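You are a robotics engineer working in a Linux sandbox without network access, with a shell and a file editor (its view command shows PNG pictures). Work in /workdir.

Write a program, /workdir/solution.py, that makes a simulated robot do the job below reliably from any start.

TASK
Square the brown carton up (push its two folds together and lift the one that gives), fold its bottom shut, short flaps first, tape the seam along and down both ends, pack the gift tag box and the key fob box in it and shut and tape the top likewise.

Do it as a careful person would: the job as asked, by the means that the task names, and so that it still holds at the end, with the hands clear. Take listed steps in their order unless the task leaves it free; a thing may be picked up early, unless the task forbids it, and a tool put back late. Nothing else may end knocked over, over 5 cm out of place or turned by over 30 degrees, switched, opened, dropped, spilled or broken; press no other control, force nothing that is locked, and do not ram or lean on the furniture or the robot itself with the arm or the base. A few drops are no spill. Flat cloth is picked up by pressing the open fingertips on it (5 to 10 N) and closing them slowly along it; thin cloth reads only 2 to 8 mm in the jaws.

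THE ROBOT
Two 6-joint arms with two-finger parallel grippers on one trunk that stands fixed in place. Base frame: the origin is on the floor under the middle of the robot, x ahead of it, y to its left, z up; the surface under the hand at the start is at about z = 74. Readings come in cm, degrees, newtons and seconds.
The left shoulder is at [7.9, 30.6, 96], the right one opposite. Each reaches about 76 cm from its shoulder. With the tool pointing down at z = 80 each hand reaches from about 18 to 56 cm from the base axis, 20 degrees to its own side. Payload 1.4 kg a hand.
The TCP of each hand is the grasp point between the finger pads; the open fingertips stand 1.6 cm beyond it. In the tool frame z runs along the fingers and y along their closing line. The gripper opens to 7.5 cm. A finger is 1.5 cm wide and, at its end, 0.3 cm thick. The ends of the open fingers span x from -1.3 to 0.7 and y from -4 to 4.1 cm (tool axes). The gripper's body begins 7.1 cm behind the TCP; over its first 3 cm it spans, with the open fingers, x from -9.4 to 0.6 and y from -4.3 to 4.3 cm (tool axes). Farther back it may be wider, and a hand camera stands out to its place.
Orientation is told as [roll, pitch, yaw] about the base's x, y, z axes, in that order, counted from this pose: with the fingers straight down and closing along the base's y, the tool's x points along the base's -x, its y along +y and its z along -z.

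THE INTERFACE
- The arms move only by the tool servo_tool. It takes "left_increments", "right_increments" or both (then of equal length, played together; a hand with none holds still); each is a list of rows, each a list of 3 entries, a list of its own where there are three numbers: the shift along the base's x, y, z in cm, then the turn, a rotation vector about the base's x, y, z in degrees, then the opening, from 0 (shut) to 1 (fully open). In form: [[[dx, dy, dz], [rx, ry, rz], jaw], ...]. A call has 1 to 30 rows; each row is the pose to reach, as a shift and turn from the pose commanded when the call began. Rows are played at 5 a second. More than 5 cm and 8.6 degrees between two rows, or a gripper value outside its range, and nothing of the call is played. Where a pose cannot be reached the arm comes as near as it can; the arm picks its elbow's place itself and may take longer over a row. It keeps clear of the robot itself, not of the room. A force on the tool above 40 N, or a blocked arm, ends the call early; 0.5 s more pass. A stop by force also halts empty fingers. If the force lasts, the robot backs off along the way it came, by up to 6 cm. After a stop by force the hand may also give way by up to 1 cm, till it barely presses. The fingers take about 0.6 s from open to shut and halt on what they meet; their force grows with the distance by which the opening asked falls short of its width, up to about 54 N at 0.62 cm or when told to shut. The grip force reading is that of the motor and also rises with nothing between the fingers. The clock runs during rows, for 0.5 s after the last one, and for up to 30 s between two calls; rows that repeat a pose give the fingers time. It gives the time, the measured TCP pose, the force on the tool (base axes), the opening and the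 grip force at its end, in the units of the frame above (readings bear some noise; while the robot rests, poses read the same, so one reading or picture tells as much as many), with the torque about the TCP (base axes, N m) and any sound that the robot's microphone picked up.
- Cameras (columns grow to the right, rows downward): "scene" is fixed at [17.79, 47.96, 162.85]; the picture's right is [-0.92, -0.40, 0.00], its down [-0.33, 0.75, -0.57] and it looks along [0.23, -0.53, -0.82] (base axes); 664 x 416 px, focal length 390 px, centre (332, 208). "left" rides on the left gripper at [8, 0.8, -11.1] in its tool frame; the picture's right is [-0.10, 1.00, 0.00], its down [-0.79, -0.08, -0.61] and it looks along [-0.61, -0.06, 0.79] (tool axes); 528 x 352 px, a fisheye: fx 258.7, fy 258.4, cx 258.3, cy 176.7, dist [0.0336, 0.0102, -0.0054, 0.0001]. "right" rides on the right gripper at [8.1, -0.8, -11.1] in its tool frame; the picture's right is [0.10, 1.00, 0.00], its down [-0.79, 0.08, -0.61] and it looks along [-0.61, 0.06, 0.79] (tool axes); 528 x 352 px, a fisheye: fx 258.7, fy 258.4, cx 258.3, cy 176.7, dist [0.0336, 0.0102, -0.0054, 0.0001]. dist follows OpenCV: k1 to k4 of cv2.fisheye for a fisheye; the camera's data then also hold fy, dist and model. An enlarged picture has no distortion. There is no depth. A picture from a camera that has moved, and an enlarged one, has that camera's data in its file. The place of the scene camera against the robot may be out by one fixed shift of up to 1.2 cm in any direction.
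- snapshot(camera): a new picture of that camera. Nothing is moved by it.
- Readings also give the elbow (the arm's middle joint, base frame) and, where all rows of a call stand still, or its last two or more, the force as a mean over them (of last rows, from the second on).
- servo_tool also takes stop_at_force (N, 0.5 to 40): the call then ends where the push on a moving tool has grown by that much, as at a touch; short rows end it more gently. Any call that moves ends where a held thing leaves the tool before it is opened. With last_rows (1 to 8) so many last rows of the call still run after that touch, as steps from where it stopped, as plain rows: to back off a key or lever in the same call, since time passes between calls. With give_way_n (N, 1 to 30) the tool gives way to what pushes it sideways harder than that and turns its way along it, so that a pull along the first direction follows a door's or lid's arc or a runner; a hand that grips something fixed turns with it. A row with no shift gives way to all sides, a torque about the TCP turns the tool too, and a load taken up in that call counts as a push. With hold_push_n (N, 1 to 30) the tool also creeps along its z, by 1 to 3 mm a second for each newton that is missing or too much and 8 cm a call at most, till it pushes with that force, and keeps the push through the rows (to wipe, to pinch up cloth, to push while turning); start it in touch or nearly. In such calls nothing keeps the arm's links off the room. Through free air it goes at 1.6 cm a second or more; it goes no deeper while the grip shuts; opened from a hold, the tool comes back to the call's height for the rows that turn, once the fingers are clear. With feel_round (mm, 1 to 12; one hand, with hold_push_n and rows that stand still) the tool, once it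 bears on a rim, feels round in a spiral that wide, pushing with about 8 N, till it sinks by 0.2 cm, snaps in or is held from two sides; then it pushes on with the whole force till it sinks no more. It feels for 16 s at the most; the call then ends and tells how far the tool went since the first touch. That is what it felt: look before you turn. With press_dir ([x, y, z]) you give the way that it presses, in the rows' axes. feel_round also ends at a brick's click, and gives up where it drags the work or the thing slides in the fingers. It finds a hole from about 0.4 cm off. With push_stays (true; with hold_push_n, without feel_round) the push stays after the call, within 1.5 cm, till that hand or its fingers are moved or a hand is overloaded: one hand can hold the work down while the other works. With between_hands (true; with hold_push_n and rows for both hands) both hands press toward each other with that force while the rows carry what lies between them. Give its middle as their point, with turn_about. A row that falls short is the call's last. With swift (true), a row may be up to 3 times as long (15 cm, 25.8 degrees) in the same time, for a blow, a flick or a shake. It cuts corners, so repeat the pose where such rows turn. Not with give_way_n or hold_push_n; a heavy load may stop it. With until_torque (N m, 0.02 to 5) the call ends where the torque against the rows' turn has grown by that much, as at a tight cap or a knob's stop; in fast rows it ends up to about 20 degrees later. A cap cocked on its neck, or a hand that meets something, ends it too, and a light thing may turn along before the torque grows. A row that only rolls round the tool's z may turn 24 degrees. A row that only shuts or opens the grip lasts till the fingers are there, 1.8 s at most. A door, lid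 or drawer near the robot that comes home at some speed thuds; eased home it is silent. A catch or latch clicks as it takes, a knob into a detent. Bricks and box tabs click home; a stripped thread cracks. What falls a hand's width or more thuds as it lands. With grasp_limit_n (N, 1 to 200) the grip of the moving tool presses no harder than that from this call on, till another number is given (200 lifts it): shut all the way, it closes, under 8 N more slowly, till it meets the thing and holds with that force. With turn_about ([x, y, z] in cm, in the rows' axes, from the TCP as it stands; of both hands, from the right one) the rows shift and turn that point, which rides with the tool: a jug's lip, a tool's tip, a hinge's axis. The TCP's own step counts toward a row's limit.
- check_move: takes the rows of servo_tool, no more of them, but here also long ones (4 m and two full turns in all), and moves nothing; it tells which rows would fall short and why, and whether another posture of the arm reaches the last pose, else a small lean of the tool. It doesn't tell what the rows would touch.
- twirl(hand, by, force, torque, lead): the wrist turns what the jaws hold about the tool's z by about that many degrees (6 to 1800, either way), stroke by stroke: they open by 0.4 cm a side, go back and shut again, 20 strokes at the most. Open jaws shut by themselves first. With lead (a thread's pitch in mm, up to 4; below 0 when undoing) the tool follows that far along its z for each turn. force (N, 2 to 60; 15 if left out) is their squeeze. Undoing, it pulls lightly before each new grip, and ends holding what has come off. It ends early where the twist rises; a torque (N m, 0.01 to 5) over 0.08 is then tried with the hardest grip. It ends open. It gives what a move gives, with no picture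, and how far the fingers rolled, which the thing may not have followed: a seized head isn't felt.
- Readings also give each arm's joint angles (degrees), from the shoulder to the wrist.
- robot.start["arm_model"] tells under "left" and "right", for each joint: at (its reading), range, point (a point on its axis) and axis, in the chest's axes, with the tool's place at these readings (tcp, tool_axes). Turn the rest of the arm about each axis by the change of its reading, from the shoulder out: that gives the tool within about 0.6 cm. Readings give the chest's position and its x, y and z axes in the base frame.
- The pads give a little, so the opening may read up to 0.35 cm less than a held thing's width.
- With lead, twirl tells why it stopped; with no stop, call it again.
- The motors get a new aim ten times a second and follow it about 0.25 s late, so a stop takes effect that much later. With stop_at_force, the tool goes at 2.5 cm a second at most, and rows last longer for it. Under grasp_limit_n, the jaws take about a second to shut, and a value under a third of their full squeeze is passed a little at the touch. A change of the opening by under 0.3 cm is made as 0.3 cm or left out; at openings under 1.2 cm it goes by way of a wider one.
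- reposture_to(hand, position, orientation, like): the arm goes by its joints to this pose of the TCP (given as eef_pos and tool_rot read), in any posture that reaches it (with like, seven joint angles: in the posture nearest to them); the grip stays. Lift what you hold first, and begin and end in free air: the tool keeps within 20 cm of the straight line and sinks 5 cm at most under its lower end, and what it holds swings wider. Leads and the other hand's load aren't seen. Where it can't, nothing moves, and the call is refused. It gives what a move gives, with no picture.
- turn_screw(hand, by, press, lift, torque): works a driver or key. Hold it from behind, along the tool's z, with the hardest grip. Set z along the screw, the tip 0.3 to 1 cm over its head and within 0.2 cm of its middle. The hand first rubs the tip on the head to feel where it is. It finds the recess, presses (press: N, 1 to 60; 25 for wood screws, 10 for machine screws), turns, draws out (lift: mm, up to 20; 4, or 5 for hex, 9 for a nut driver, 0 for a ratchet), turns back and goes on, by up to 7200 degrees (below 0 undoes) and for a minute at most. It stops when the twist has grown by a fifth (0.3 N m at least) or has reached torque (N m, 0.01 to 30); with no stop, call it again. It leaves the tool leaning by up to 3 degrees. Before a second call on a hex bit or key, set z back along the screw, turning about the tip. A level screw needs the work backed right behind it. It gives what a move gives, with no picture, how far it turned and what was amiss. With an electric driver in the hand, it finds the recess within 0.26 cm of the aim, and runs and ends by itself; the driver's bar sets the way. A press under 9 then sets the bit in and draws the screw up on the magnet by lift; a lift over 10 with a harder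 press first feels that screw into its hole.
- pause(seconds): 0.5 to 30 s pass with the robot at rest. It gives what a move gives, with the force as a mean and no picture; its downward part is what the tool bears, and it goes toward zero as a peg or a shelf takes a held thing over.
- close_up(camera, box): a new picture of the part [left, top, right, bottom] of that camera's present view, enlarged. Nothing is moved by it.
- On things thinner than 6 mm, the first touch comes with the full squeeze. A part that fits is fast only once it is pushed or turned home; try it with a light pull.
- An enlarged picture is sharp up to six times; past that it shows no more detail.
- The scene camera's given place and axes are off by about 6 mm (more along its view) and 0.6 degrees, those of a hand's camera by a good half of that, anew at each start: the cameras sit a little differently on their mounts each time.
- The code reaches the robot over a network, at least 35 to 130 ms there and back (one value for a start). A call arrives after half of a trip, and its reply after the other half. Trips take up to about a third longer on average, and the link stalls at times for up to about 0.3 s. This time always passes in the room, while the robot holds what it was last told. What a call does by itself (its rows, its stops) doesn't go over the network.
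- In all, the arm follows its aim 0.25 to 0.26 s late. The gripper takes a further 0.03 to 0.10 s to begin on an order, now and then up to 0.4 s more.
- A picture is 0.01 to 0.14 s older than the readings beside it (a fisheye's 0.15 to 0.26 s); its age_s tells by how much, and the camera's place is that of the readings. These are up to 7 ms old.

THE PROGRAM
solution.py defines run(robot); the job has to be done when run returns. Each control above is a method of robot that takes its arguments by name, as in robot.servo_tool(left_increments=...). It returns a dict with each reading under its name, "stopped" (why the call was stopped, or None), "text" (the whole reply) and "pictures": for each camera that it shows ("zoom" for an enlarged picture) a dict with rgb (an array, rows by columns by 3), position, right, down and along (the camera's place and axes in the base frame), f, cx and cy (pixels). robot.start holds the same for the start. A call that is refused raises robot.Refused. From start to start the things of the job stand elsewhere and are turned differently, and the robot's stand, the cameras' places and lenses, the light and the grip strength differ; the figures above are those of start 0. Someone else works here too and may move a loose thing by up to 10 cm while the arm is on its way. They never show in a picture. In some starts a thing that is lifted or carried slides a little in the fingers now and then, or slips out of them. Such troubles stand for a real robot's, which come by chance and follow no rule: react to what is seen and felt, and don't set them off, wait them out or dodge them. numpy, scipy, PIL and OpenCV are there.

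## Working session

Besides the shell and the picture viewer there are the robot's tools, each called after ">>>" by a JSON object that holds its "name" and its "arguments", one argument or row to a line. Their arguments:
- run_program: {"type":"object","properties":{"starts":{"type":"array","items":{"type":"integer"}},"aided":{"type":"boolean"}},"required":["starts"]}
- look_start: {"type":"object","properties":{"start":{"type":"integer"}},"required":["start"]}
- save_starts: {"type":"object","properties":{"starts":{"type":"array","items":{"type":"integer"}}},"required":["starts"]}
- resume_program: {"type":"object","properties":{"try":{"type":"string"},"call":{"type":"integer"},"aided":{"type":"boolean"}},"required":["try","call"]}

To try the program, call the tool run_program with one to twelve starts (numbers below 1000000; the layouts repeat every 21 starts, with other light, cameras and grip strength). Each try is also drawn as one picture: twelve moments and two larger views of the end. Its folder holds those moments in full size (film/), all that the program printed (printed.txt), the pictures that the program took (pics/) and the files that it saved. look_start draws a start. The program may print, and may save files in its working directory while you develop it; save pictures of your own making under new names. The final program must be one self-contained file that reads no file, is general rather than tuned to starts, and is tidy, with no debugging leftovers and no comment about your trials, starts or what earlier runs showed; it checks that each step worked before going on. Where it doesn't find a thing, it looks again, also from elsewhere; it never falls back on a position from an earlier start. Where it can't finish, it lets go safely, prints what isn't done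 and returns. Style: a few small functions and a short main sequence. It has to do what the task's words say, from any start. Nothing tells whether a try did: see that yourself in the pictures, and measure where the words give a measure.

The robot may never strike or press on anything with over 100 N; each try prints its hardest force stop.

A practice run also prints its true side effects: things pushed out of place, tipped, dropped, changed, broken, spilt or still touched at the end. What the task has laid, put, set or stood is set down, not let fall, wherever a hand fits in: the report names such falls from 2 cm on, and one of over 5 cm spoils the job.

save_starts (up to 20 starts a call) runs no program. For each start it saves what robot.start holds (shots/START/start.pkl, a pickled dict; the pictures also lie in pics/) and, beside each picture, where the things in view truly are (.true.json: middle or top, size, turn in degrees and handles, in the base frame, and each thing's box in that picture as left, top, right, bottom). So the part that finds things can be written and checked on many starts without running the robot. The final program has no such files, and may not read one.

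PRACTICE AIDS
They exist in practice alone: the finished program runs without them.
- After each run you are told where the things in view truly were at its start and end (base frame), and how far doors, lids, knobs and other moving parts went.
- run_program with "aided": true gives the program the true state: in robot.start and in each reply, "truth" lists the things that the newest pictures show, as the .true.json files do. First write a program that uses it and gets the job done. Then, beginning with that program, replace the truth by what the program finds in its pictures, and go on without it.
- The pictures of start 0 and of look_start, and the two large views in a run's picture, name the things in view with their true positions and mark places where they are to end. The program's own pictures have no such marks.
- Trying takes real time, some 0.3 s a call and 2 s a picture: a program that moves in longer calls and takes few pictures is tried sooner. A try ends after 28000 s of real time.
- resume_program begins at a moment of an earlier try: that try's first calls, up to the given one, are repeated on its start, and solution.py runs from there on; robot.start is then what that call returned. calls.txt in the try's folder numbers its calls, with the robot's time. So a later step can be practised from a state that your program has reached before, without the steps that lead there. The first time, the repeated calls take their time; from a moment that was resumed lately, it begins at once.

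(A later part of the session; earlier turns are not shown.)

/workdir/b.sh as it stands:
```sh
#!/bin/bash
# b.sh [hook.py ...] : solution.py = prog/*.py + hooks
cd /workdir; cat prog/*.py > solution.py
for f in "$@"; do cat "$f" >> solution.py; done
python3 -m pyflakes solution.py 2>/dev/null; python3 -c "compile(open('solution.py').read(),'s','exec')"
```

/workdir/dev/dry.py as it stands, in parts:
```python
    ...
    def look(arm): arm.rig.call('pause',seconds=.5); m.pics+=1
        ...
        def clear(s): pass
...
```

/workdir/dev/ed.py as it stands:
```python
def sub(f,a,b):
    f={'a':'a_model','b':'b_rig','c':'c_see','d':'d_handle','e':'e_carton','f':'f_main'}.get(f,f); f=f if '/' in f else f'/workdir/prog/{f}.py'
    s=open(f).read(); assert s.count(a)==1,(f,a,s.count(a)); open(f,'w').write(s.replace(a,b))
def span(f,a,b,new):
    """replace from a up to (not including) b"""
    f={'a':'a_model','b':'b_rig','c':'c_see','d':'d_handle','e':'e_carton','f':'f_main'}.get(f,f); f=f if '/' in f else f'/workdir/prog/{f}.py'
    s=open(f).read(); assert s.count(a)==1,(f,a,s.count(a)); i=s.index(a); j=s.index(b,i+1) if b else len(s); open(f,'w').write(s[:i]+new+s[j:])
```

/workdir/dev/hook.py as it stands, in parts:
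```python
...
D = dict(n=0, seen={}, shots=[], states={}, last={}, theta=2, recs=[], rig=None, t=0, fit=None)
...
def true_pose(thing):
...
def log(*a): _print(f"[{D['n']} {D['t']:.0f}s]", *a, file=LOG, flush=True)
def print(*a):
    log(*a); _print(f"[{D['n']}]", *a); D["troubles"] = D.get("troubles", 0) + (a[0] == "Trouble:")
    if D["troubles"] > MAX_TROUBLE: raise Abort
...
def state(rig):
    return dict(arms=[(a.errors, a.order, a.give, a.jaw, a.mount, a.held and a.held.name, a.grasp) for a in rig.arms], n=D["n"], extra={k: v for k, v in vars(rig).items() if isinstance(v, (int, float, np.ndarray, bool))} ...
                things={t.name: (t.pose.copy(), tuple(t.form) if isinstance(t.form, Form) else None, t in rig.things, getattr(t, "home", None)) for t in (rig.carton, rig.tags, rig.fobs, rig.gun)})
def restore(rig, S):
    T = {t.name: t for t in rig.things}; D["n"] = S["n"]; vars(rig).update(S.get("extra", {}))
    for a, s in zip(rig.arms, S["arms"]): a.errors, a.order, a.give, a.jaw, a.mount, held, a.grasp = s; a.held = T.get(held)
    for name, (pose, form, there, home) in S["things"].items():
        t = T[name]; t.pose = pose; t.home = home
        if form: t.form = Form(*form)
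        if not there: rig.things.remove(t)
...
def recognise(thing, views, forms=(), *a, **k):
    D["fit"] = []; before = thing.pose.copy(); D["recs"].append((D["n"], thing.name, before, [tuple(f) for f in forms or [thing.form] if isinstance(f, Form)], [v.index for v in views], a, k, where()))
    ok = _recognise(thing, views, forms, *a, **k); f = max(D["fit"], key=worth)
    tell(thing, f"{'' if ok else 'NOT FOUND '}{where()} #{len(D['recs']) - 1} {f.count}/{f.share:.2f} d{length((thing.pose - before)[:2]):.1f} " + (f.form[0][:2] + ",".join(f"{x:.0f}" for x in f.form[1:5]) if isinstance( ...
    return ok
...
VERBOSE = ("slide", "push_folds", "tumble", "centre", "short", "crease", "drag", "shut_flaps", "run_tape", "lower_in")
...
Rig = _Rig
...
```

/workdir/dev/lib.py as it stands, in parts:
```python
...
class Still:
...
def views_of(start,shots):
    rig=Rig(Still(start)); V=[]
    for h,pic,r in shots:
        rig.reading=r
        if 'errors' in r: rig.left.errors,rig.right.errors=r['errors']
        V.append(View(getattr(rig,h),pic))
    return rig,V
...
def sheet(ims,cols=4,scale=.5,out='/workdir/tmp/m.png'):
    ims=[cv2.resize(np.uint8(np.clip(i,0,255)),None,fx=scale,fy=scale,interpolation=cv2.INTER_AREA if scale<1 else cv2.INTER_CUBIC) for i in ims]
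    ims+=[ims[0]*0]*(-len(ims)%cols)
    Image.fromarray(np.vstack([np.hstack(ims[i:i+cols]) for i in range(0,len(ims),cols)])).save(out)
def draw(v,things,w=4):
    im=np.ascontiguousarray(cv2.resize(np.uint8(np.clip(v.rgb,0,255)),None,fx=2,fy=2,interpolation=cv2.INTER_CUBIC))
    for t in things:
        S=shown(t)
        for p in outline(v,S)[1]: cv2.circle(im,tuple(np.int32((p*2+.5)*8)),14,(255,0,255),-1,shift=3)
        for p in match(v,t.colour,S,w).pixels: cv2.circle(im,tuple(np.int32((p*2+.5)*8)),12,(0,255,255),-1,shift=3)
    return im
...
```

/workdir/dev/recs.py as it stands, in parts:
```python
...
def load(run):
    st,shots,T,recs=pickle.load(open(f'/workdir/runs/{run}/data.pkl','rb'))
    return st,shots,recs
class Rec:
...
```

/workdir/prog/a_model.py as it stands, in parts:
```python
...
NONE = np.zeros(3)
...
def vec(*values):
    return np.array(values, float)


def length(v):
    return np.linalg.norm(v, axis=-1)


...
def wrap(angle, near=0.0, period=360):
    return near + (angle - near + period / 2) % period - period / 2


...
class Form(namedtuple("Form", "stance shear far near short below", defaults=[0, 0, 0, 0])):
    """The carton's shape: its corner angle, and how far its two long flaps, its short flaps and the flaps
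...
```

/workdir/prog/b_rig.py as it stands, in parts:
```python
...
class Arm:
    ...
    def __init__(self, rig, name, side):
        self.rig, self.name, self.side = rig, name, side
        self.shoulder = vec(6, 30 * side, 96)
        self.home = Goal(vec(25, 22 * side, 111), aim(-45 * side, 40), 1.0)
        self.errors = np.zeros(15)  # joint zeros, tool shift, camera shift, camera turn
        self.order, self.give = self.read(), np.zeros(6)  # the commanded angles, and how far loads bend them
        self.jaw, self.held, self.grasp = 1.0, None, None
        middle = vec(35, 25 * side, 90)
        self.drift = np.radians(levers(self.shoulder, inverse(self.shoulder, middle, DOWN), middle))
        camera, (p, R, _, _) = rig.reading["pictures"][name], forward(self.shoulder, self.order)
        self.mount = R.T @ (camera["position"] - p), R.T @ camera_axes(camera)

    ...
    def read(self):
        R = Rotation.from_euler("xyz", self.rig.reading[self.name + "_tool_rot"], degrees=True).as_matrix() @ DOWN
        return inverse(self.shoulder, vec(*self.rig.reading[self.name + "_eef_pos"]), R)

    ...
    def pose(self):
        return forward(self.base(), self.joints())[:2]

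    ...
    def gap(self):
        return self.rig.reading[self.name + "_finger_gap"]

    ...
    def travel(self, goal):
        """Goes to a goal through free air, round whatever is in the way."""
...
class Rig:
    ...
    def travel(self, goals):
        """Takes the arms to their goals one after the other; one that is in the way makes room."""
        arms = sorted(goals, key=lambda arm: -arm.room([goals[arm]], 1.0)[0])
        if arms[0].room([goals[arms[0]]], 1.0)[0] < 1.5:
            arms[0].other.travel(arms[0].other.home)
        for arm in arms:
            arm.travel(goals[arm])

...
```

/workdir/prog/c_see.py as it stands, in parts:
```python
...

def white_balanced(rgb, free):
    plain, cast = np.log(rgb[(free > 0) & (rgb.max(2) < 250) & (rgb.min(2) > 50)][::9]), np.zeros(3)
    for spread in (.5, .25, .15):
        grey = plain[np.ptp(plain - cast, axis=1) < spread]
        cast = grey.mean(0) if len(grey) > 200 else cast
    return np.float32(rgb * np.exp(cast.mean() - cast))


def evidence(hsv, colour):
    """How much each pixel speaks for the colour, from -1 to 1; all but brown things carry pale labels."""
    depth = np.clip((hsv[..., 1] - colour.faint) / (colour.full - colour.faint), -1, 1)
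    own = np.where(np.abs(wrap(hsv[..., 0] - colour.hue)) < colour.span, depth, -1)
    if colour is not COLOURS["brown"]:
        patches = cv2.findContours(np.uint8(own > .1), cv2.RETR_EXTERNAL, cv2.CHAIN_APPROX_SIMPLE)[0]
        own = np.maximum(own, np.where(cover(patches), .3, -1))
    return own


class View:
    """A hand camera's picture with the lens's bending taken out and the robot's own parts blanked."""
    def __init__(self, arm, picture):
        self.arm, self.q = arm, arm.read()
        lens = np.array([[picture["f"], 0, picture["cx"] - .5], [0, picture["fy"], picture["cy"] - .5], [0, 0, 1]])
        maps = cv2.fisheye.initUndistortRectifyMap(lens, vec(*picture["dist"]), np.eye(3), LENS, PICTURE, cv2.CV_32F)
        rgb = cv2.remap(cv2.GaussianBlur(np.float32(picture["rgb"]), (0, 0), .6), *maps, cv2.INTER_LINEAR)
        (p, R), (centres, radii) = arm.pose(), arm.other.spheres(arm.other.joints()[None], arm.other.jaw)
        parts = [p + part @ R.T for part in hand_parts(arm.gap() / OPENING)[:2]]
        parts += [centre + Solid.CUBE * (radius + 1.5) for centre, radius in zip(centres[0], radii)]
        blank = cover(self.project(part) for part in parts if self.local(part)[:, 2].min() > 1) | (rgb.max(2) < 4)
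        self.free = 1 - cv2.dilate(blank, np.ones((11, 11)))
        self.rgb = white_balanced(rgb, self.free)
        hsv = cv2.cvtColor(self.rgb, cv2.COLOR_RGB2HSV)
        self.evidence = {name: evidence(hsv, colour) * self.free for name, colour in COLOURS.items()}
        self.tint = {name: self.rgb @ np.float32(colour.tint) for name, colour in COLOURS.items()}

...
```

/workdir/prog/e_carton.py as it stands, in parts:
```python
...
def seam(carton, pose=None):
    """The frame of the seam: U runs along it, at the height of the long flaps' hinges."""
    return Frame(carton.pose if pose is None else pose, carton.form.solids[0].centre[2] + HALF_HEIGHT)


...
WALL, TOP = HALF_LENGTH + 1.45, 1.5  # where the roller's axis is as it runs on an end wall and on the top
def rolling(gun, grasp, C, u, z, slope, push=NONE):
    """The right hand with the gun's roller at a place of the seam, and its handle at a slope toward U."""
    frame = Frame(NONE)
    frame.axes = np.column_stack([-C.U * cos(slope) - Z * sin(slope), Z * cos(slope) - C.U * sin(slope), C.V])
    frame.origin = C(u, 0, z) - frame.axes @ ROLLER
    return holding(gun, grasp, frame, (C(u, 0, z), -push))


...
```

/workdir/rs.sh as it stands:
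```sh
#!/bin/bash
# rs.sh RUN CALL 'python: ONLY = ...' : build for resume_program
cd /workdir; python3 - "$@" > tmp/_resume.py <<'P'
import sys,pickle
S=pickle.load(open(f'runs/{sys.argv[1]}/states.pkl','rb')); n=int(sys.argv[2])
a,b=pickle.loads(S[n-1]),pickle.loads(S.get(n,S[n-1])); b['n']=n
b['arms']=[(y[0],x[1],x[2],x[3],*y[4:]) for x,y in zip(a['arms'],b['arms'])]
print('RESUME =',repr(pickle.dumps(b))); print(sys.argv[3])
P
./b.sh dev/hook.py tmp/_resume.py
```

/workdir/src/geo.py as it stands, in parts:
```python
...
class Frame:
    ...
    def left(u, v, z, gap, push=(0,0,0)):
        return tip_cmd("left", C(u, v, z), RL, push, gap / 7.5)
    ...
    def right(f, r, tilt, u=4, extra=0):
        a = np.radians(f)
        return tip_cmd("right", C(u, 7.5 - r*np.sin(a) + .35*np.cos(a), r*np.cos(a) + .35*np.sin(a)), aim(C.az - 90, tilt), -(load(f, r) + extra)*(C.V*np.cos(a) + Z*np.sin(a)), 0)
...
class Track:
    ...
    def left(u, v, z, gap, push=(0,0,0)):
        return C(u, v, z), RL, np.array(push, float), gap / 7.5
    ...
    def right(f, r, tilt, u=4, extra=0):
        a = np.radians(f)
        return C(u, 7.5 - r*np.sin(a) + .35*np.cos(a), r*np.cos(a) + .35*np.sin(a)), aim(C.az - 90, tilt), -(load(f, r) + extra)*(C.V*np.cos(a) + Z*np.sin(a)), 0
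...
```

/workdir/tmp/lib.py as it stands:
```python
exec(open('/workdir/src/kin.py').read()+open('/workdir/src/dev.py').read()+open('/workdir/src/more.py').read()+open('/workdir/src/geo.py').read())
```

```bash
cd /workdir && cat dev/recs.py; cat dev/shots.py; grep -n "^25[0-9]" runs/103_start27/calls.txt | cut -c1-260
```

```text
exec(open('/workdir/dev/lib.py').read())
_h=open('/workdir/dev/hook.py').read()
exec(_h[:_h.index('def where')])
def load(run):
    st,shots,T,recs=pickle.load(open(f'/workdir/runs/{run}/data.pkl','rb'))
    return st,shots,recs
class Rec:
    def __init__(s,data,i):
        st,shots,recs=data
        s.n,name,s.before,forms,idx,s.a,s.k,s.where=recs[i][:8]
        s.rig,s.views=views_of(st,[shots[j] for j in idx])
        s.thing=next(t for t in s.rig.things if t.name==name); s.thing.pose=s.before.copy()
        s.forms=[Form(*f) for f in forms]
        if s.forms: s.thing.form=s.forms[0]
        D['seen']={}
        for j in idx: D['seen'].update(shots[j][2]['seen'])
        s.true,s.info=true_pose(s.thing)
        s.tc=true_carton() if name=='brown carton' else None
        if s.true is not None: s.true[2]=wrap(s.true[2],s.before[2],180 if name!='tape gun' else 360)
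"""shots.py RUN:call,call ... -> tmp/m.png of the raw pictures at those calls (turned upright)"""
exec(open('/workdir/dev/recs.py').read())
ims=[]; A=[a for a in sys.argv[1:] if ':' in a]; O=[a for a in sys.argv[1:] if ':' not in a]
for a in A:
    run,c=a.split(':'); shots=load(run)[1]; lo,hi=(map(int,c.split('-'))) if '-' in c else (0,0)
    for h,p,r in shots:
        if (lo<=r['n']<=hi) if hi else str(r['n']) in c.split(','):
            im=np.ascontiguousarray(np.uint8(p['rgb'])[::-1,::-1]); cv2.putText(im,f"{run[-2:]} {r['n']} {h}",(40,24),0,.7,(255,255,0),2); ims.append(im)
sheet(ims,int(O[0]) if O else 3,float(O[1]) if len(O)>1 else 1.2)
250:250 445.3 s pause
251:251 445.3 s snapshot
252:252 448.1 s servo_tool
253:253 450.0 s servo_tool
254:254 452.0 s servo_tool
255:255 457.5 s servo_tool
256:256 459.3 s servo_tool
257:257 462.1 s servo_tool
258:258 463.8 s servo_tool
259:259 464.9 s pause
```

View /workdir/runs/103_start27/film.png

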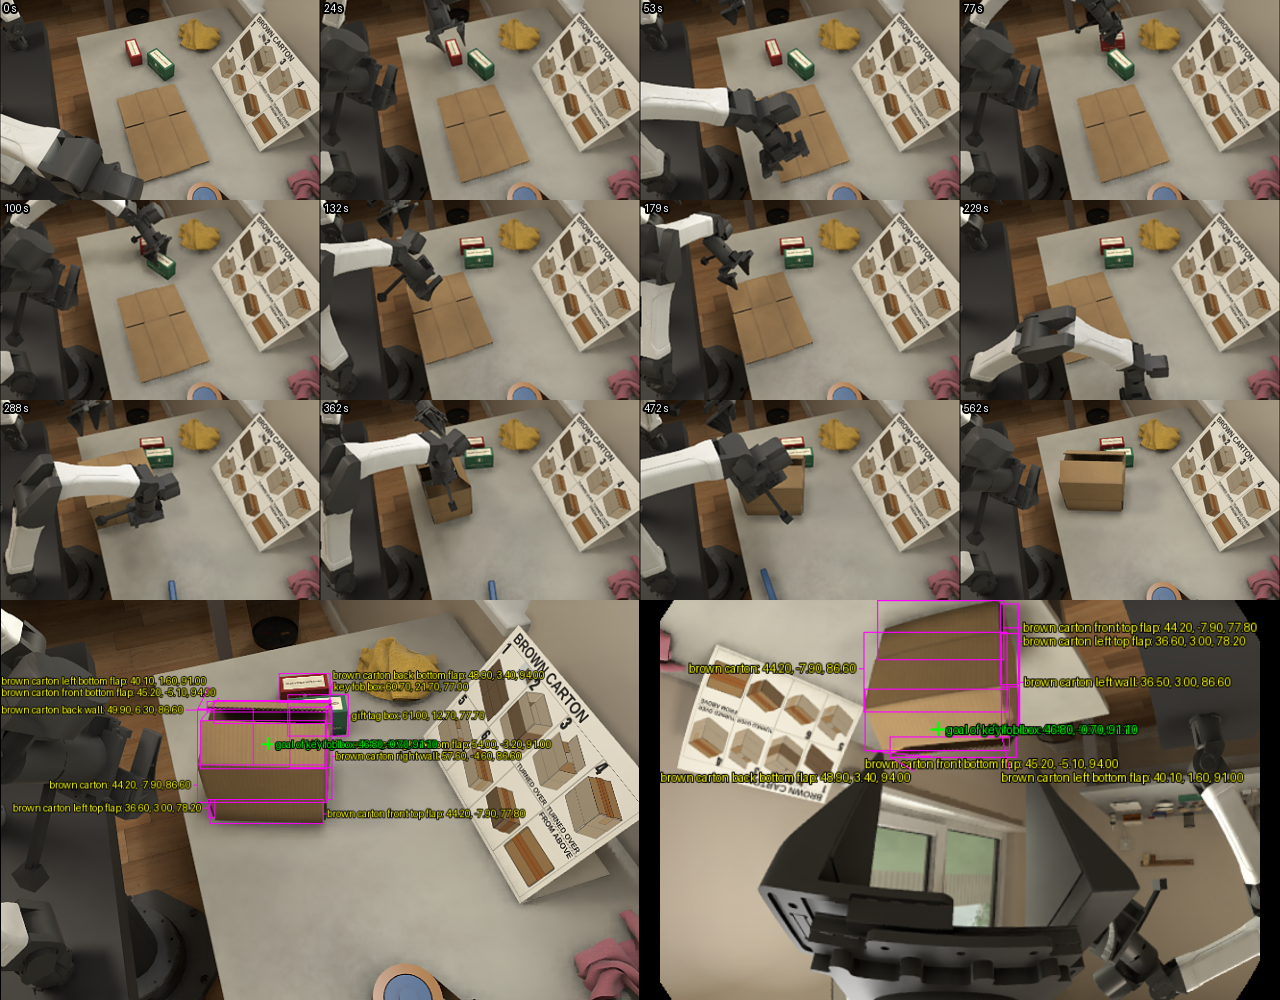

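```bash
cd /workdir && ls runs/103_start27 runs/103_start27/film | head -40; python3 dev/shots.py 103_start41:233,244,255 103_start27:204,269,284 3 1.0
```

```text
runs/103_start27:
calls.txt
data.pkl
film
film.png
log.txt
pics
printed.txt
solution.py
states.pkl

runs/103_start27/film:
00_0s.png
01_24s.png
02_53s.png
03_77s.png
04_100s.png
05_132s.png
06_179s.png
07_229s.png
08_288s.png
09_362s.png
10_472s.png
11_562s.png
```

View /workdir/tmp/m.png

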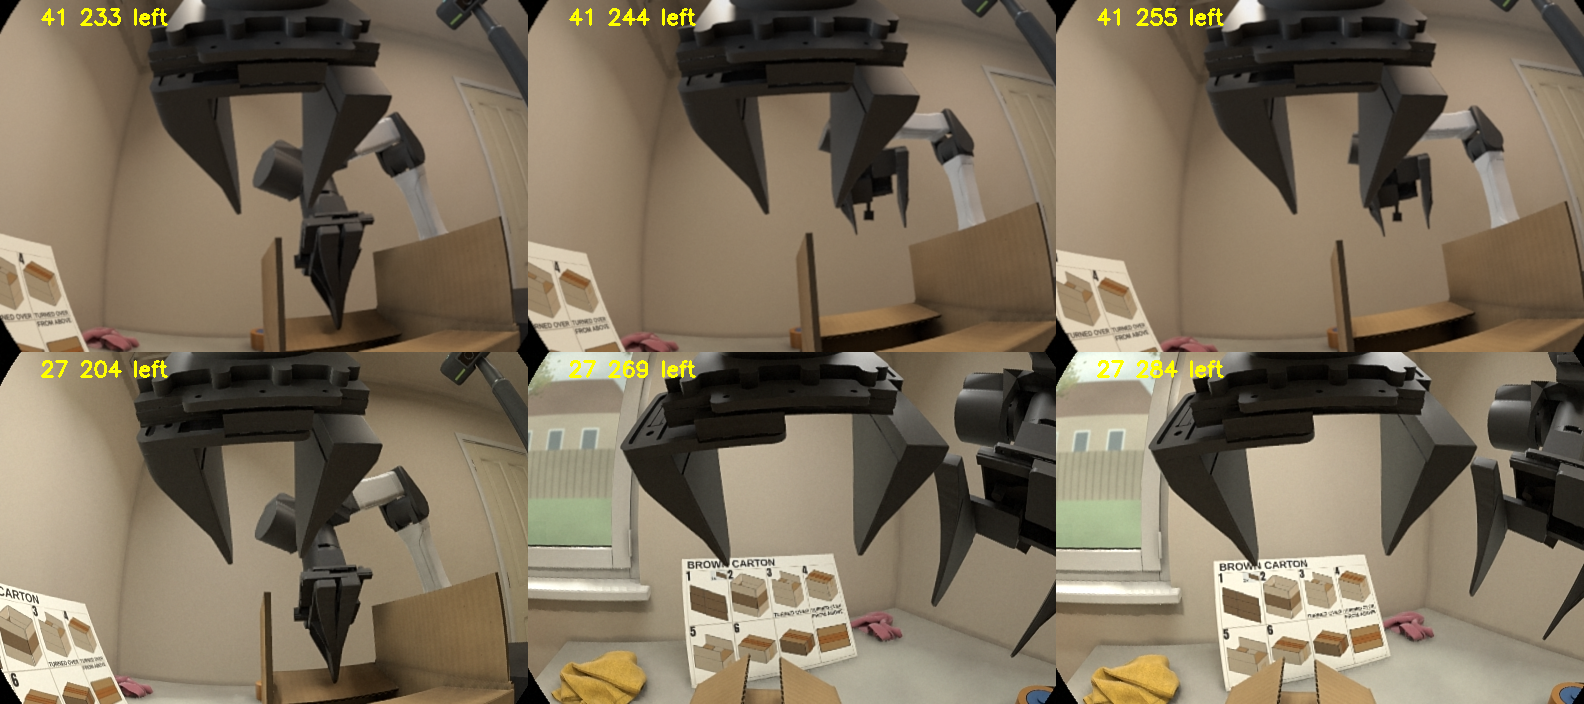

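```bash
cd /workdir && cat > tmp/v1.py <<'E'
exec(open('/workdir/dev/recs.py').read())
ims=[]
for a in sys.argv[1:]:
    run,ii=a.split(':'); data=load(run)
    for i in map(int,ii.split(',')):
        r=Rec(data,i); ok=recognise(r.thing,r.views,r.forms,*r.a,**r.k); print(run,i,ok,r.thing.pose,r.true)
        for v in r.views:
            e=v.evidence[r.thing.colour]
            ims+=[cv2.resize(draw(v,[r.thing]),None,fx=.5,fy=.5,interpolation=cv2.INTER_AREA)[::-1,::-1],np.dstack([np.clip(-e,0,1)*120,np.clip(e,0,1)*255,e*0])[::-1,::-1]]
sheet(ims,2,.9)
E
python3 tmp/v1.py 103_start41:22,24 103_start27:18
```

```text
103_start41 22 False [41.  -0.5 88. ] [41.9 -1.3 90. ]
103_start41 24 True [41.  -4.3 81.7] [41.9 -1.3 90.1]
103_start27 18 False [42.2 -0.2 89.9] [42.6 -0.6 90.4]
```

View /workdir/tmp/m.png

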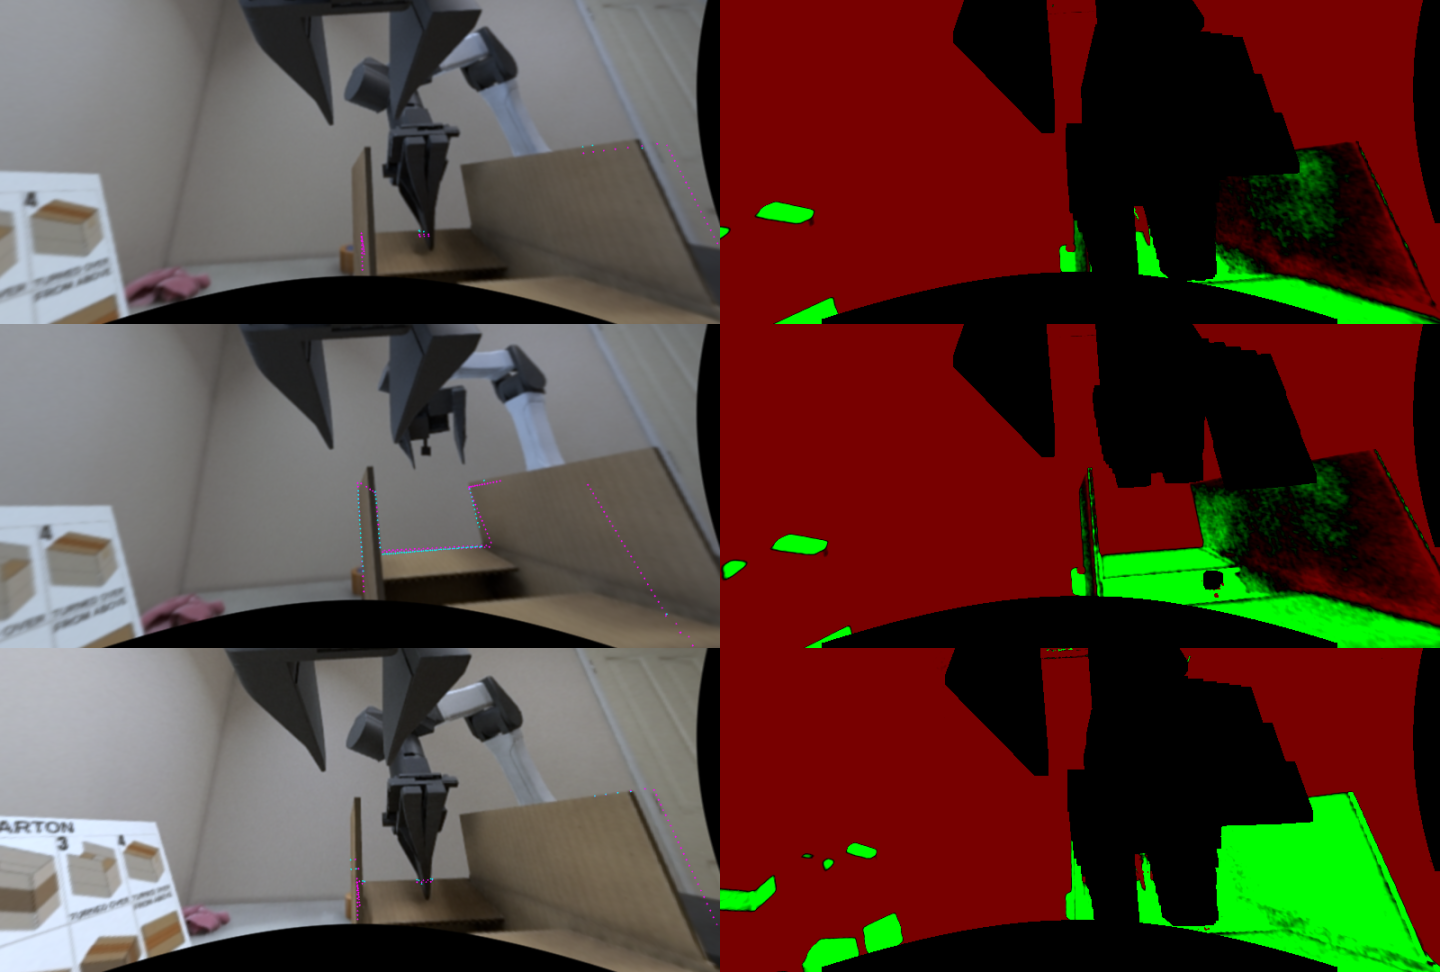

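```bash
cd /workdir && cat > tmp/x7.py <<'E'
def _t(rig):
    a = rig.right; C = seam(rig.carton); _call = rig.call
    def show(tag):
        a.look(); g = D["seen"].get("blue tape gun"); p, R = a.pose()
        log(tag, "gap", a.gap(), "grip", rig.reading["right_grip_force"], "tcp", p, "handle-in-tool", g and (vec(*g["handles"][0][:3]) - p) @ R, "centre-in-tool", g and (vec(*g["centre"]) - p) @ R)
    log(a.held and a.held.name, a.grasp[1]); show("start")
    def play(orders, step, turn, **k):
        way = orders[a]
        for i in range(0, len(way), 4):
            Rig.play(rig, {a: way[i:i + 4]}, step, turn, **k); show(i)
    rig.play = play
    a.travel(rolling(rig.gun, a.grasp, C, -WALL - 2.5, -4.8, 87))
ONLY = [("t", _t)]; VERBOSE = (); tidy_up = lambda rig: 0; let_go = lambda rig: 0
E
./rs.sh 103_start27 254 "$(cat tmp/x7.py)"
cat > dev/reg.py <<'E'
"""reg.py OUT part nparts RUN... : replays recognise on the recorded looks"""
exec(open('/workdir/dev/recs.py').read())
out,part,n=sys.argv[1],int(sys.argv[2]),int(sys.argv[3]); R=[]; _bf=best_fit; F=[]
def best_fit(*a): F.append(_bf(*a)); return F[-1]
for run in sys.argv[4:][part::n]:
    st,shots,recs=load(run); st0=st
    if 'left' not in st['pictures'] or run[:3] in('093',): st={**st,'pictures':{h:dict(position=NONE,right=X,down=Y,along=Z) for h in('left','right')}}
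    rig=Rig(Still(st)); S=pickle.load(open(f'/workdir/runs/{run}/states.pkl','rb')); s0=pickle.loads(S[max(S)]); V=[]
    for a,s in zip(rig.arms,s0['arms']): a.mount=s[4]
    for h,pic,r in shots:
        rig.reading=r; rig.left.errors,rig.right.errors=r['errors']
        for a in rig.arms: a.jaw=a.gap()/7.5
        V.append(View(getattr(rig,h),pic))
    for i,(n_,name,before,forms,idx,a,k,where) in enumerate(recs):
        t=next(t for t in rig.things if t.name==name); t.pose=before.copy(); forms=[Form(*f) for f in forms]
        if forms: t.form=forms[0]
        rig.left.errors,rig.right.errors=shots[idx[-1]][2]['errors']; D['seen']={}
        for j in idx: D['seen'].update(shots[j][2]['seen'])
        true=true_pose(t)[0]; F.clear(); ok=recognise(t,[V[j] for j in idx],forms,*a,**k); f=max(F,key=worth)
        if true is None: continue
        e=f.pose-true; e[2]=wrap(e[2],period=180); b=before-true; b[2]=wrap(b[2],period=180)
        R.append((run,i,where,name,ok,f.count,f.share,length(e[:2]),e[2],length(b[:2]),b[2],tuple(f.form[1:5]) if forms else ()))
pickle.dump(R,open(f'/workdir/tmp/reg_{out}_{part}.pkl','wb'))
E
cat > reg.sh <<'E'
#!/bin/bash
cd /workdir; o=$1; shift; python3 dev/reg.py $o 0 2 "$@" & python3 dev/reg.py $o 1 2 "$@"; wait
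E
chmod +x reg.sh; for r in runs/08[5-9]* runs/09* runs/10*; do [ -f $r/states.pkl ] && echo -n "$(basename $r):$(grep -c '#[0-9]' $r/log.txt 2>/dev/null) "; done
```

```text
088_start10: 088_start13: 089_start16:39 089_start8:58 090_start8:11 091_start8:12 092_start8:5 093_start16:23 094_start20:3 094_start6:28 095_start6:0 096_start6:0 097_start6:0 098_start6:0 099_start6:0 100_start16:6 101_start16:4 103_start27:35 103_start41:30 
```

>>> {"name": "resume_program", "arguments": {
  "try": "103_start27",
  "call": 254,
  "aided": true
}}

```text
start 27: the program ran to its end; ended at 475 s after 23 calls; force stops 0; side effects: carton back bottom is still touched; carton front bottom is still touched; tape gun is still touched; picture: runs/104_start27/film.png
truly, at the start (base frame, cm): brown carton middle [51.2, -11.2, 74.2], turned -90.0 degrees; gift tag box middle [60.7, 9.0, 77.7], turned -160.0 degrees; brown carton inside top [46.7, -11.2, 81.8], turned -90.0 degrees; key fob box middle [51.6, 20.3, 77.0], turned -180.0 degrees; brown carton right bottom flap middle [42.7, -29.7, 74.4], turned to -0.0 degrees (shut 90.0, open 0.0); brown carton back bottom flap middle [42.3, -26.2, 75.1], turned to 0.0 degrees (shut 90.0, open 0.0); blue tape gun middle [52.2, -50.2, 76.9], turned 0.0 degrees; brown carton right wall middle [51.2, -29.7, 74.4], turned to 2.0 degrees (shut 90.0, open 0.0); brown carton back wall middle [51.2, -26.2, 75.1], turned to 178.0 degrees (shut 90.0, open 0.0)
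truly, at the end (base frame, cm): brown carton middle [42.2, -8.8, 86.6], turned -19.0 degrees; gift tag box middle [61.0, 12.7, 77.7], turned -102.0 degrees; brown carton inside top [44.7, -1.5, 91.1], turned -19.0 degrees; key fob box middle [60.7, 21.7, 77.0], turned -101.0 degrees; brown carton front bottom flap middle [43.4, -5.2, 91.7], turned to 90.4 degrees (shut 90.0, open 0.0); brown carton left bottom flap middle [37.9, 0.6, 91.0], turned to 95.5 degrees (shut 90.0, open 0.0); brown carton back bottom flap middle [46.5, 1.9, 91.7], turned to 90.5 degrees (shut 90.0, open 0.0); blue tape gun middle [63.3, -7.0, 101.3], turned 34.0 degrees; brown carton right bottom flap middle [52.0, -3.8, 90.9], turned to 95.7 degrees (shut 90.0, open 0.0); brown carton back wall middle [47.7, 5.5, 86.6], turned to 92.6 degrees (shut 90.0, open 0.0); brown carton left wall middle [34.4, 2.0, 86.6], turned to 87.4 degrees (shut 90.0, open 0.0); brown carton right wall middle [55.6, -5.2, 86.6], turned to 87.4 degrees (shut 90.0, open 0.0); brown carton left top flap middle [34.5, 1.9, 78.1], turned to 1.2 degrees (shut 90.0, open 0.0); brown carton back top flap middle [47.7, 5.4, 77.8], turned to 1.6 degrees (shut 90.0, open 0.0); brown carton front top flap middle [42.2, -8.8, 77.8], turned to 0.7 degrees (shut 90.0, open 0.0); brown carton right top flap middle [55.6, -5.2, 78.1], turned to -0.0 degrees (shut 90.0, open 0.0)
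truly, parts that move: brown carton right bottom flap turns from 90 (shut) to 0 (open) degrees: -0 at the start, -0 to 167.2 on the way, 95.7 at the end; brown carton back bottom flap turns from 90 (shut) to 0 (open) degrees: 0 at the start, -3.5 to 90.5 on the way, 90.5 at the end; brown carton right wall turns from 90 (shut) to 0 (open) degrees: 2 at the start, 2 to 135 on the way, 87.4 at the end; brown carton back wall turns from 90 (shut) to 0 (open) degrees: 178 at the start, 45 to 178 on the way, 92.6 at the end; brown carton front bottom flap turns from 90 (shut) to 0 (open) degrees: 0 at the start, -0.9 to 90.4 on the way, 90.4 at the end; brown carton left bottom flap turns from 90 (shut) to 0 (open) degrees: 0 at the start, 0 to 166.8 on the way, 95.5 at the end; brown carton left wall turns from 90 (shut) to 0 (open) degrees: 2 at the start, 2 to 135 on the way, 87.4 at the end; brown carton left top flap turns from 90 (shut) to 0 (open) degrees: 0 at the start, 0 to 2.6 on the way, 1.2 at the end
[277] Done.
```

```bash
cd /workdir && cat runs/104_start27/log.txt; R="089_start16 089_start8 093_start16 094_start6 103_start27 103_start41"; time ./reg.sh base $R
cat > dev/regshow.py <<'E'
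import pickle,glob,sys,collections,numpy as np
L=lambda o:{r[:2]:r for f in glob.glob(f'/workdir/tmp/reg_{o}_*.pkl') for r in pickle.load(open(f,'rb'))}
A=[L(o) for o in sys.argv[1:]]
for a in A:
    G=collections.defaultdict(list)
    for r in a.values(): G[r[2]+' '+r[3].split()[1]].append(r)
    for k,R in sorted(G.items()):
        ok=[r for r in R if r[4]] or R; print(f'{k:34s} n{len(R):3d} lost {sum(not r[4] for r in R)} share {np.mean([r[6] for r in ok]):.2f}/{min(r[6] for r in ok):.2f} d {np.mean([r[7] for r in ok]):.2f}/{max(r[7] for r in ok):.1f} az {np.mean([abs(r[8]) for r in ok]):.1f}/{max(abs(r[8]) for r in ok):.1f}  prior d {np.median([r[9] for r in ok]):.2f} az {np.median([abs(r[10]) for r in ok]):.1f}')
    print()
E
python3 dev/regshow.py base
```

```text
[254 0s] ===== t
[254 0s] tape gun [[ 1.   0.   0.1]
 [ 0.  -1.   0. ]
 [ 0.1  0.  -1. ]]
[256 453s] start gap 2.18 grip 50.4 tcp [ 46.1 -49.4  81. ] handle-in-tool [-3.5  0.2 -0.7] centre-in-tool [ 5.7 -1.7  0.4]
[259 459s] 0 gap 2.18 grip 49.7 tcp [ 37.7 -41.   87.2] handle-in-tool [-3.2 -0.1 -0.9] centre-in-tool [ 5.9 -1.9  0.9]
[262 462s] 4 gap 2.18 grip 50.8 tcp [ 45.  -37.6  90.9] handle-in-tool [-3.1  0.2 -0.9] centre-in-tool [ 6.  -1.6  1. ]
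[265 465s] 8 gap 2.18 grip 49.8 tcp [ 52.6 -33.4  98.2] handle-in-tool [-3.   0.3 -0.9] centre-in-tool [ 6.1 -1.5  0.9]
[268 467s] 12 gap 2.18 grip 50.1 tcp [ 57.5 -28.5 109.2] handle-in-tool [-2.8  0.2 -0.9] centre-in-tool [ 6.4 -1.6  0.8]
[271 470s] 16 gap 2.18 grip 49.7 tcp [ 58.  -23.7 121.2] handle-in-tool [-2.8  0.2 -1. ] centre-in-tool [ 6.4 -1.6  0.8]
[274 473s] 20 gap 2.18 grip 49.8 tcp [ 62.  -14.1 115.1] handle-in-tool [-2.8  0.2 -0.8] centre-in-tool [ 6.5 -1.5  0.9]
[277 475s] 24 gap 2.18 grip 50.2 tcp [ 61.4  -6.7 107.8] handle-in-tool [-2.7  0.2 -0.6] centre-in-tool [ 6.5 -1.5  1.1]
[277 475s] Done.
confirm<centre carton              n 11 lost 0 share 0.65/0.54 d 0.10/0.2 az 1.6/5.5  prior d 0.17 az 0.5
confirm<fold_short_flaps carton    n  5 lost 0 share 0.73/0.65 d 0.40/0.5 az 0.6/1.5  prior d 0.19 az 0.3
confirm<meet_folds carton          n  5 lost 0 share 0.85/0.76 d 0.32/0.5 az 0.5/1.0  prior d 0.18 az 0.3
confirm<shut_flaps carton          n  7 lost 0 share 0.88/0.76 d 0.33/0.5 az 0.3/0.6  prior d 0.22 az 0.2
confirm<slide carton               n  8 lost 1 share 0.82/0.49 d 0.38/1.0 az 0.7/1.9  prior d 0.38 az 0.6
confirm<take fob                   n  8 lost 0 share 1.00/1.00 d 0.43/0.7 az 0.5/0.7  prior d 0.33 az 0.5
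confirm<take gun                   n 14 lost 0 share 0.96/0.86 d 0.78/1.9 az 0.8/2.3  prior d 0.57 az 0.8
confirm<take tag                   n 10 lost 0 share 0.96/0.56 d 0.42/0.7 az 0.7/1.6  prior d 0.46 az 0.4
confirm<take_flap carton           n 13 lost 1 share 0.75/0.48 d 0.93/3.1 az 2.5/8.4  prior d 0.30 az 0.4
confirm<tumble carton              n 11 lost 0 share 0.65/0.56 d 0.40/0.8 az 1.6/2.9  prior d 0.22 az 0.4
find<find_things fob               n  5 lost 0 share 1.00/1.00 d 0.28/0.5 az 0.9/1.5  prior d 1.75 az 16.0
find<find_things gun               n  4 lost 0 share 0.84/0.78 d 0.81/1.0 az 1.7/2.1  prior d 2.79 az 0.0
find<find_things tag               n  5 lost 0 share 0.82/0.68 d 0.44/0.6 az 0.8/2.1  prior d 2.31 az 21.0
find<fold_flaps carton             n 17 lost 0 share 0.85/0.78 d 0.40/1.2 az 0.6/1.9  prior d 0.54 az 1.3
find<lay_out carton                n  8 lost 0 share 0.77/0.53 d 0.38/0.7 az 0.9/1.4  prior d 1.24 az 1.2
find<make_room gun                 n  3 lost 0 share 0.93/0.79 d 0.50/0.7 az 0.6/0.8  prior d 0.90 az 2.1
find<pack carton                   n  2 lost 0 share 0.89/0.89 d 0.12/0.1 az 0.7/0.8  prior d 0.16 az 0.6
find<pack fob                      n  1 lost 0 share 0.77/0.77 d 0.30/0.3 az 0.1/0.1  prior d 0.64 az 1.0
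find<pack tag                      n  3 lost 0 share 0.80/0.63 d 0.35/0.5 az 0.5/0.7  prior d 0.41 az 1.1
find<place_carton carton           n  1 lost 0 share 0.82/0.82 d 0.19/0.2 az 0.4/0.4  prior d 0.76 az 0.8
find<relocate gun                  n  1 lost 0 share 1.00/1.00 d 1.34/1.3 az 2.1/2.1  prior d 1.82 az 2.1
find<shut_flaps carton             n  2 lost 0 share 0.93/0.87 d 0.21/0.3 az 0.3/0.3  prior d 0.25 az 0.1
find<square_up carton              n  5 lost 0 share 0.73/0.51 d 0.26/0.4 az 0.8/1.3  prior d 1.67 az 1.2
find<tape_shut carton              n 10 lost 0 share 0.84/0.72 d 0.28/0.4 az 0.4/0.9  prior d 0.44 az 0.5
find<tape_shut gun                 n  7 lost 0 share 0.88/0.83 d 1.00/3.8 az 2.8/15.9  prior d 0.78 az 0.4
find<turn_to carton                n 22 lost 0 share 0.76/0.61 d 0.20/0.4 az 0.5/1.7  prior d 1.40 az 1.3
relocate<make_room fob             n  3 lost 0 share 1.00/0.99 d 0.29/0.6 az 0.8/1.1  prior d 0.41 az 1.0
relocate<make_room gun             n  5 lost 0 share 0.99/0.99 d 0.44/0.6 az 0.7/1.9  prior d 0.22 az 1.0
relocate<make_room tag             n  4 lost 0 share 0.89/0.57 d 0.48/1.1 az 0.8/1.2  prior d 0.45 az 1.0
relocate<pack fob                  n  1 lost 0 share 1.00/1.00 d 0.43/0.4 az 0.3/0.3  prior d 0.73 az 0.0
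relocate<pack tag                  n  3 lost 0 share 1.00/0.99 d 0.42/0.5 az 0.3/0.3  prior d 0.54 az 0.0
relocate<set_boxes_aside fob       n  3 lost 0 share 1.00/1.00 d 0.34/0.6 az 0.4/1.0  prior d 0.50 az 1.0
relocate<set_boxes_aside tag       n  2 lost 0 share 1.00/1.00 d 0.33/0.6 az 0.1/0.1  prior d 0.32 az 2.0
relocate<tidy_up gun               n  3 lost 0 share 0.99/0.99 d 0.79/0.9 az 0.2/0.4  prior d 0.54 az 0.1

real	2m6.020s
user	3m14.441s
sys	0m4.543s
```

```bash
cd /workdir && cat > tmp/e1.py <<'E'
exec(open('dev/ed.py').read())
span('c','def white_balanced(','def evidence(','''def colour_cast(rgb, free):
    """The logarithm of the colour that the nearly grey pixels have."""
    plain, cast = np.log(rgb[(free > 0) & (rgb.max(2) < 250) & (rgb.min(2) > 50)][::9]), np.zeros(3)
    for spread in (.5, .25, .15):
        grey = plain[np.ptp(plain - cast, axis=1) < spread]
        cast = grey.mean(0) if len(grey) > 200 else cast
    return cast - cast.mean()


''')
sub('c','''        self.rgb = white_balanced(rgb, self.free)
''','''        arm.casts.append(colour_cast(rgb, self.free))
        self.rgb = np.float32(rgb / np.exp(np.median(arm.casts, axis=0)))
''')
sub('b','self.jaw, self.held, self.grasp = 1.0, None, None','self.jaw, self.held, self.grasp, self.casts = 1.0, None, None, []')
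sub('dev/hook.py','n=D["n"], extra=','casts=[list(a.casts) for a in rig.arms], n=D["n"], extra=')
sub('dev/hook.py','''    for name, (pose, form, there, home)''','''    for a, c in zip(rig.arms, S.get("casts", ())): a.casts = c
    for name, (pose, form, there, home)''')
E
python3 tmp/e1.py; R="089_start16 089_start8 093_start16 094_start6 103_start27 103_start41"; ./reg.sh wb $R; python3 dev/regshow.py wb
cat > tmp/v2.py <<'E'
exec(open('/workdir/dev/recs.py').read())
for run in ('089_start16','089_start8','094_start6','103_start27','103_start41'):
    st,shots,recs=load(run); rig,V=views_of(st,shots)
    for a in rig.arms:
        c=np.array(a.casts); print(run,a.name,len(c),'median',np.median(c,0),'r-b',' '.join(f'{x:.0f}' for x in (c[:,0]-c[:,2])*100))
E
python3 tmp/v2.py
```

```text
confirm<centre carton              n 11 lost 0 share 0.65/0.55 d 0.10/0.2 az 1.6/5.5  prior d 0.17 az 0.5
confirm<fold_short_flaps carton    n  5 lost 0 share 0.70/0.64 d 0.35/0.5 az 0.6/1.4  prior d 0.19 az 0.3
confirm<meet_folds carton          n  5 lost 0 share 0.84/0.75 d 0.36/0.5 az 0.5/0.9  prior d 0.18 az 0.3
confirm<shut_flaps carton          n  7 lost 0 share 0.88/0.76 d 0.33/0.5 az 0.3/0.6  prior d 0.22 az 0.2
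confirm<slide carton               n  8 lost 0 share 0.78/0.47 d 0.39/1.0 az 0.9/2.5  prior d 0.40 az 0.7
confirm<take fob                   n  8 lost 0 share 1.00/1.00 d 0.43/0.7 az 0.5/0.7  prior d 0.33 az 0.5
confirm<take gun                   n 14 lost 0 share 0.95/0.86 d 0.78/1.9 az 0.8/2.3  prior d 0.57 az 0.8
confirm<take tag                   n 10 lost 0 share 0.96/0.56 d 0.42/0.7 az 0.7/1.6  prior d 0.46 az 0.4
confirm<take_flap carton           n 13 lost 0 share 0.76/0.52 d 0.36/0.7 az 0.7/2.6  prior d 0.30 az 0.4
confirm<tumble carton              n 11 lost 0 share 0.66/0.58 d 0.38/0.8 az 1.6/2.7  prior d 0.22 az 0.4
find<find_things fob               n  5 lost 0 share 1.00/1.00 d 0.28/0.5 az 0.9/1.5  prior d 1.75 az 16.0
find<find_things gun               n  4 lost 0 share 0.84/0.79 d 0.80/0.9 az 1.7/2.1  prior d 2.79 az 0.0
find<find_things tag               n  5 lost 0 share 0.80/0.68 d 0.45/0.7 az 1.4/2.1  prior d 2.31 az 21.0
find<fold_flaps carton             n 17 lost 0 share 0.86/0.78 d 0.38/0.9 az 0.5/1.8  prior d 0.54 az 1.3
find<lay_out carton                n  8 lost 0 share 0.77/0.54 d 0.38/0.7 az 0.8/1.4  prior d 1.24 az 1.2
find<make_room gun                 n  3 lost 0 share 0.94/0.82 d 0.50/0.7 az 0.6/0.8  prior d 0.90 az 2.1
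find<pack carton                   n  2 lost 0 share 0.89/0.89 d 0.12/0.1 az 0.7/0.8  prior d 0.16 az 0.6
find<pack fob                      n  1 lost 0 share 0.77/0.77 d 0.30/0.3 az 0.1/0.1  prior d 0.64 az 1.0
find<pack tag                      n  3 lost 0 share 0.80/0.65 d 0.35/0.5 az 0.5/0.7  prior d 0.41 az 1.1
find<place_carton carton           n  1 lost 0 share 0.82/0.82 d 0.19/0.2 az 0.4/0.4  prior d 0.76 az 0.8
find<relocate gun                  n  1 lost 0 share 1.00/1.00 d 1.34/1.3 az 2.1/2.1  prior d 1.82 az 2.1
find<shut_flaps carton             n  2 lost 0 share 0.93/0.87 d 0.20/0.3 az 0.3/0.3  prior d 0.25 az 0.1
find<square_up carton              n  5 lost 0 share 0.75/0.61 d 0.27/0.4 az 0.7/1.2  prior d 1.67 az 1.2
find<tape_shut carton              n 10 lost 0 share 0.84/0.71 d 0.28/0.5 az 0.4/0.9  prior d 0.44 az 0.5
find<tape_shut gun                 n  7 lost 0 share 0.89/0.83 d 1.00/3.8 az 2.8/15.9  prior d 0.78 az 0.4
find<turn_to carton                n 22 lost 0 share 0.76/0.61 d 0.19/0.4 az 0.5/1.1  prior d 1.40 az 1.3
relocate<make_room fob             n  3 lost 0 share 1.00/0.99 d 0.29/0.6 az 0.8/1.1  prior d 0.41 az 1.0
relocate<make_room gun             n  5 lost 0 share 0.99/0.97 d 0.44/0.6 az 0.7/2.0  prior d 0.22 az 1.0
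relocate<make_room tag             n  4 lost 0 share 0.89/0.57 d 0.48/1.1 az 0.8/1.2  prior d 0.45 az 1.0
relocate<pack fob                  n  1 lost 0 share 1.00/1.00 d 0.43/0.4 az 0.3/0.3  prior d 0.73 az 0.0
relocate<pack tag                  n  3 lost 0 share 1.00/0.99 d 0.42/0.5 az 0.3/0.4  prior d 0.54 az 0.0
relocate<set_boxes_aside fob       n  3 lost 0 share 1.00/1.00 d 0.34/0.6 az 0.4/1.0  prior d 0.50 az 1.0
relocate<set_boxes_aside tag       n  2 lost 0 share 1.00/1.00 d 0.34/0.6 az 0.1/0.1  prior d 0.32 az 2.0
relocate<tidy_up gun               n  3 lost 0 share 0.99/0.99 d 0.78/0.9 az 0.2/0.4  prior d 0.54 az 0.1

089_start16 left 46 median [ 0.1  0.  -0.2] r-b 22 30 28 31 28 31 31 29 26 29 25 30 25 29 29 29 28 28 25 23 31 25 31 29 31 30 32 33 33 33 31 36 31 31 29 30 32 29 32 29 31 28 32 28 29 28
089_start16 right 37 median [ 0.1  0.  -0.2] r-b 31 31 31 28 29 26 33 29 26 32 33 31 28 30 27 25 26 25 27 27 28 27 28 26 32 33 29 30 29 30 27 29 26 28 28 29 28
089_start8 left 54 median [ 0.1  0.  -0.1] r-b 31 25 25 27 29 24 32 29 29 26 25 25 25 29 26 26 25 29 29 22 25 27 27 27 25 26 26 27 26 27 26 27 27 30 26 30 27 30 26 32 31 28 31 27 31 29 26 34 26 33 26 27 35 36
089_start8 right 57 median [ 0.1  0.  -0.1] r-b 16 16 16 18 20 21 24 17 21 16 19 14 19 14 16 17 18 17 20 16 14 24 16 20 14 15 17 14 17 18 17 18 18 18 18 18 18 19 17 18 20 18 15 16 13 13 18 18 13 13 18 18 18 22 15 22 15
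094_start6 left 34 median [ 0.1  0.  -0.2] r-b 22 27 28 26 26 26 28 28 23 27 27 27 26 27 27 25 24 22 27 27 24 29 28 31 28 30 30 29 29 30 28 30 28 30
094_start6 right 35 median [ 0.1  0.  -0.1] r-b 25 23 23 22 17 21 28 18 19 22 18 26 20 18 24 20 24 22 25 18 18 20 23 21 22 21 22 20 23 21 22 21 23 25 22
103_start27 left 36 median [ 0.1  0.  -0.1] r-b 20 22 24 21 22 22 23 24 18 23 22 22 22 21 15 17 23 24 22 22 21 25 26 24 27 25 27 24 29 23 20 21 20 22 20 22
103_start27 right 36 median [ 0.1  0.  -0.1] r-b 20 16 16 17 12 17 23 13 15 15 13 22 17 14 15 15 17 16 21 17 12 17 17 21 18 15 15 13 13 17 12 16 12 16 22 16
103_start41 left 38 median [ 0.1  0.  -0.2] r-b 21 27 30 29 29 28 26 26 24 23 30 26 23 26 25 26 21 22 25 28 29 27 26 24 21 29 31 33 32 30 34 30 35 31 34 32 35 33
103_start41 right 30 median [ 0.1  0.  -0.1] r-b 21 25 25 24 30 21 31 21 22 26 21 32 26 20 24 24 29 29 31 21 23 20 20 23 22 23 23 23 23 23
```

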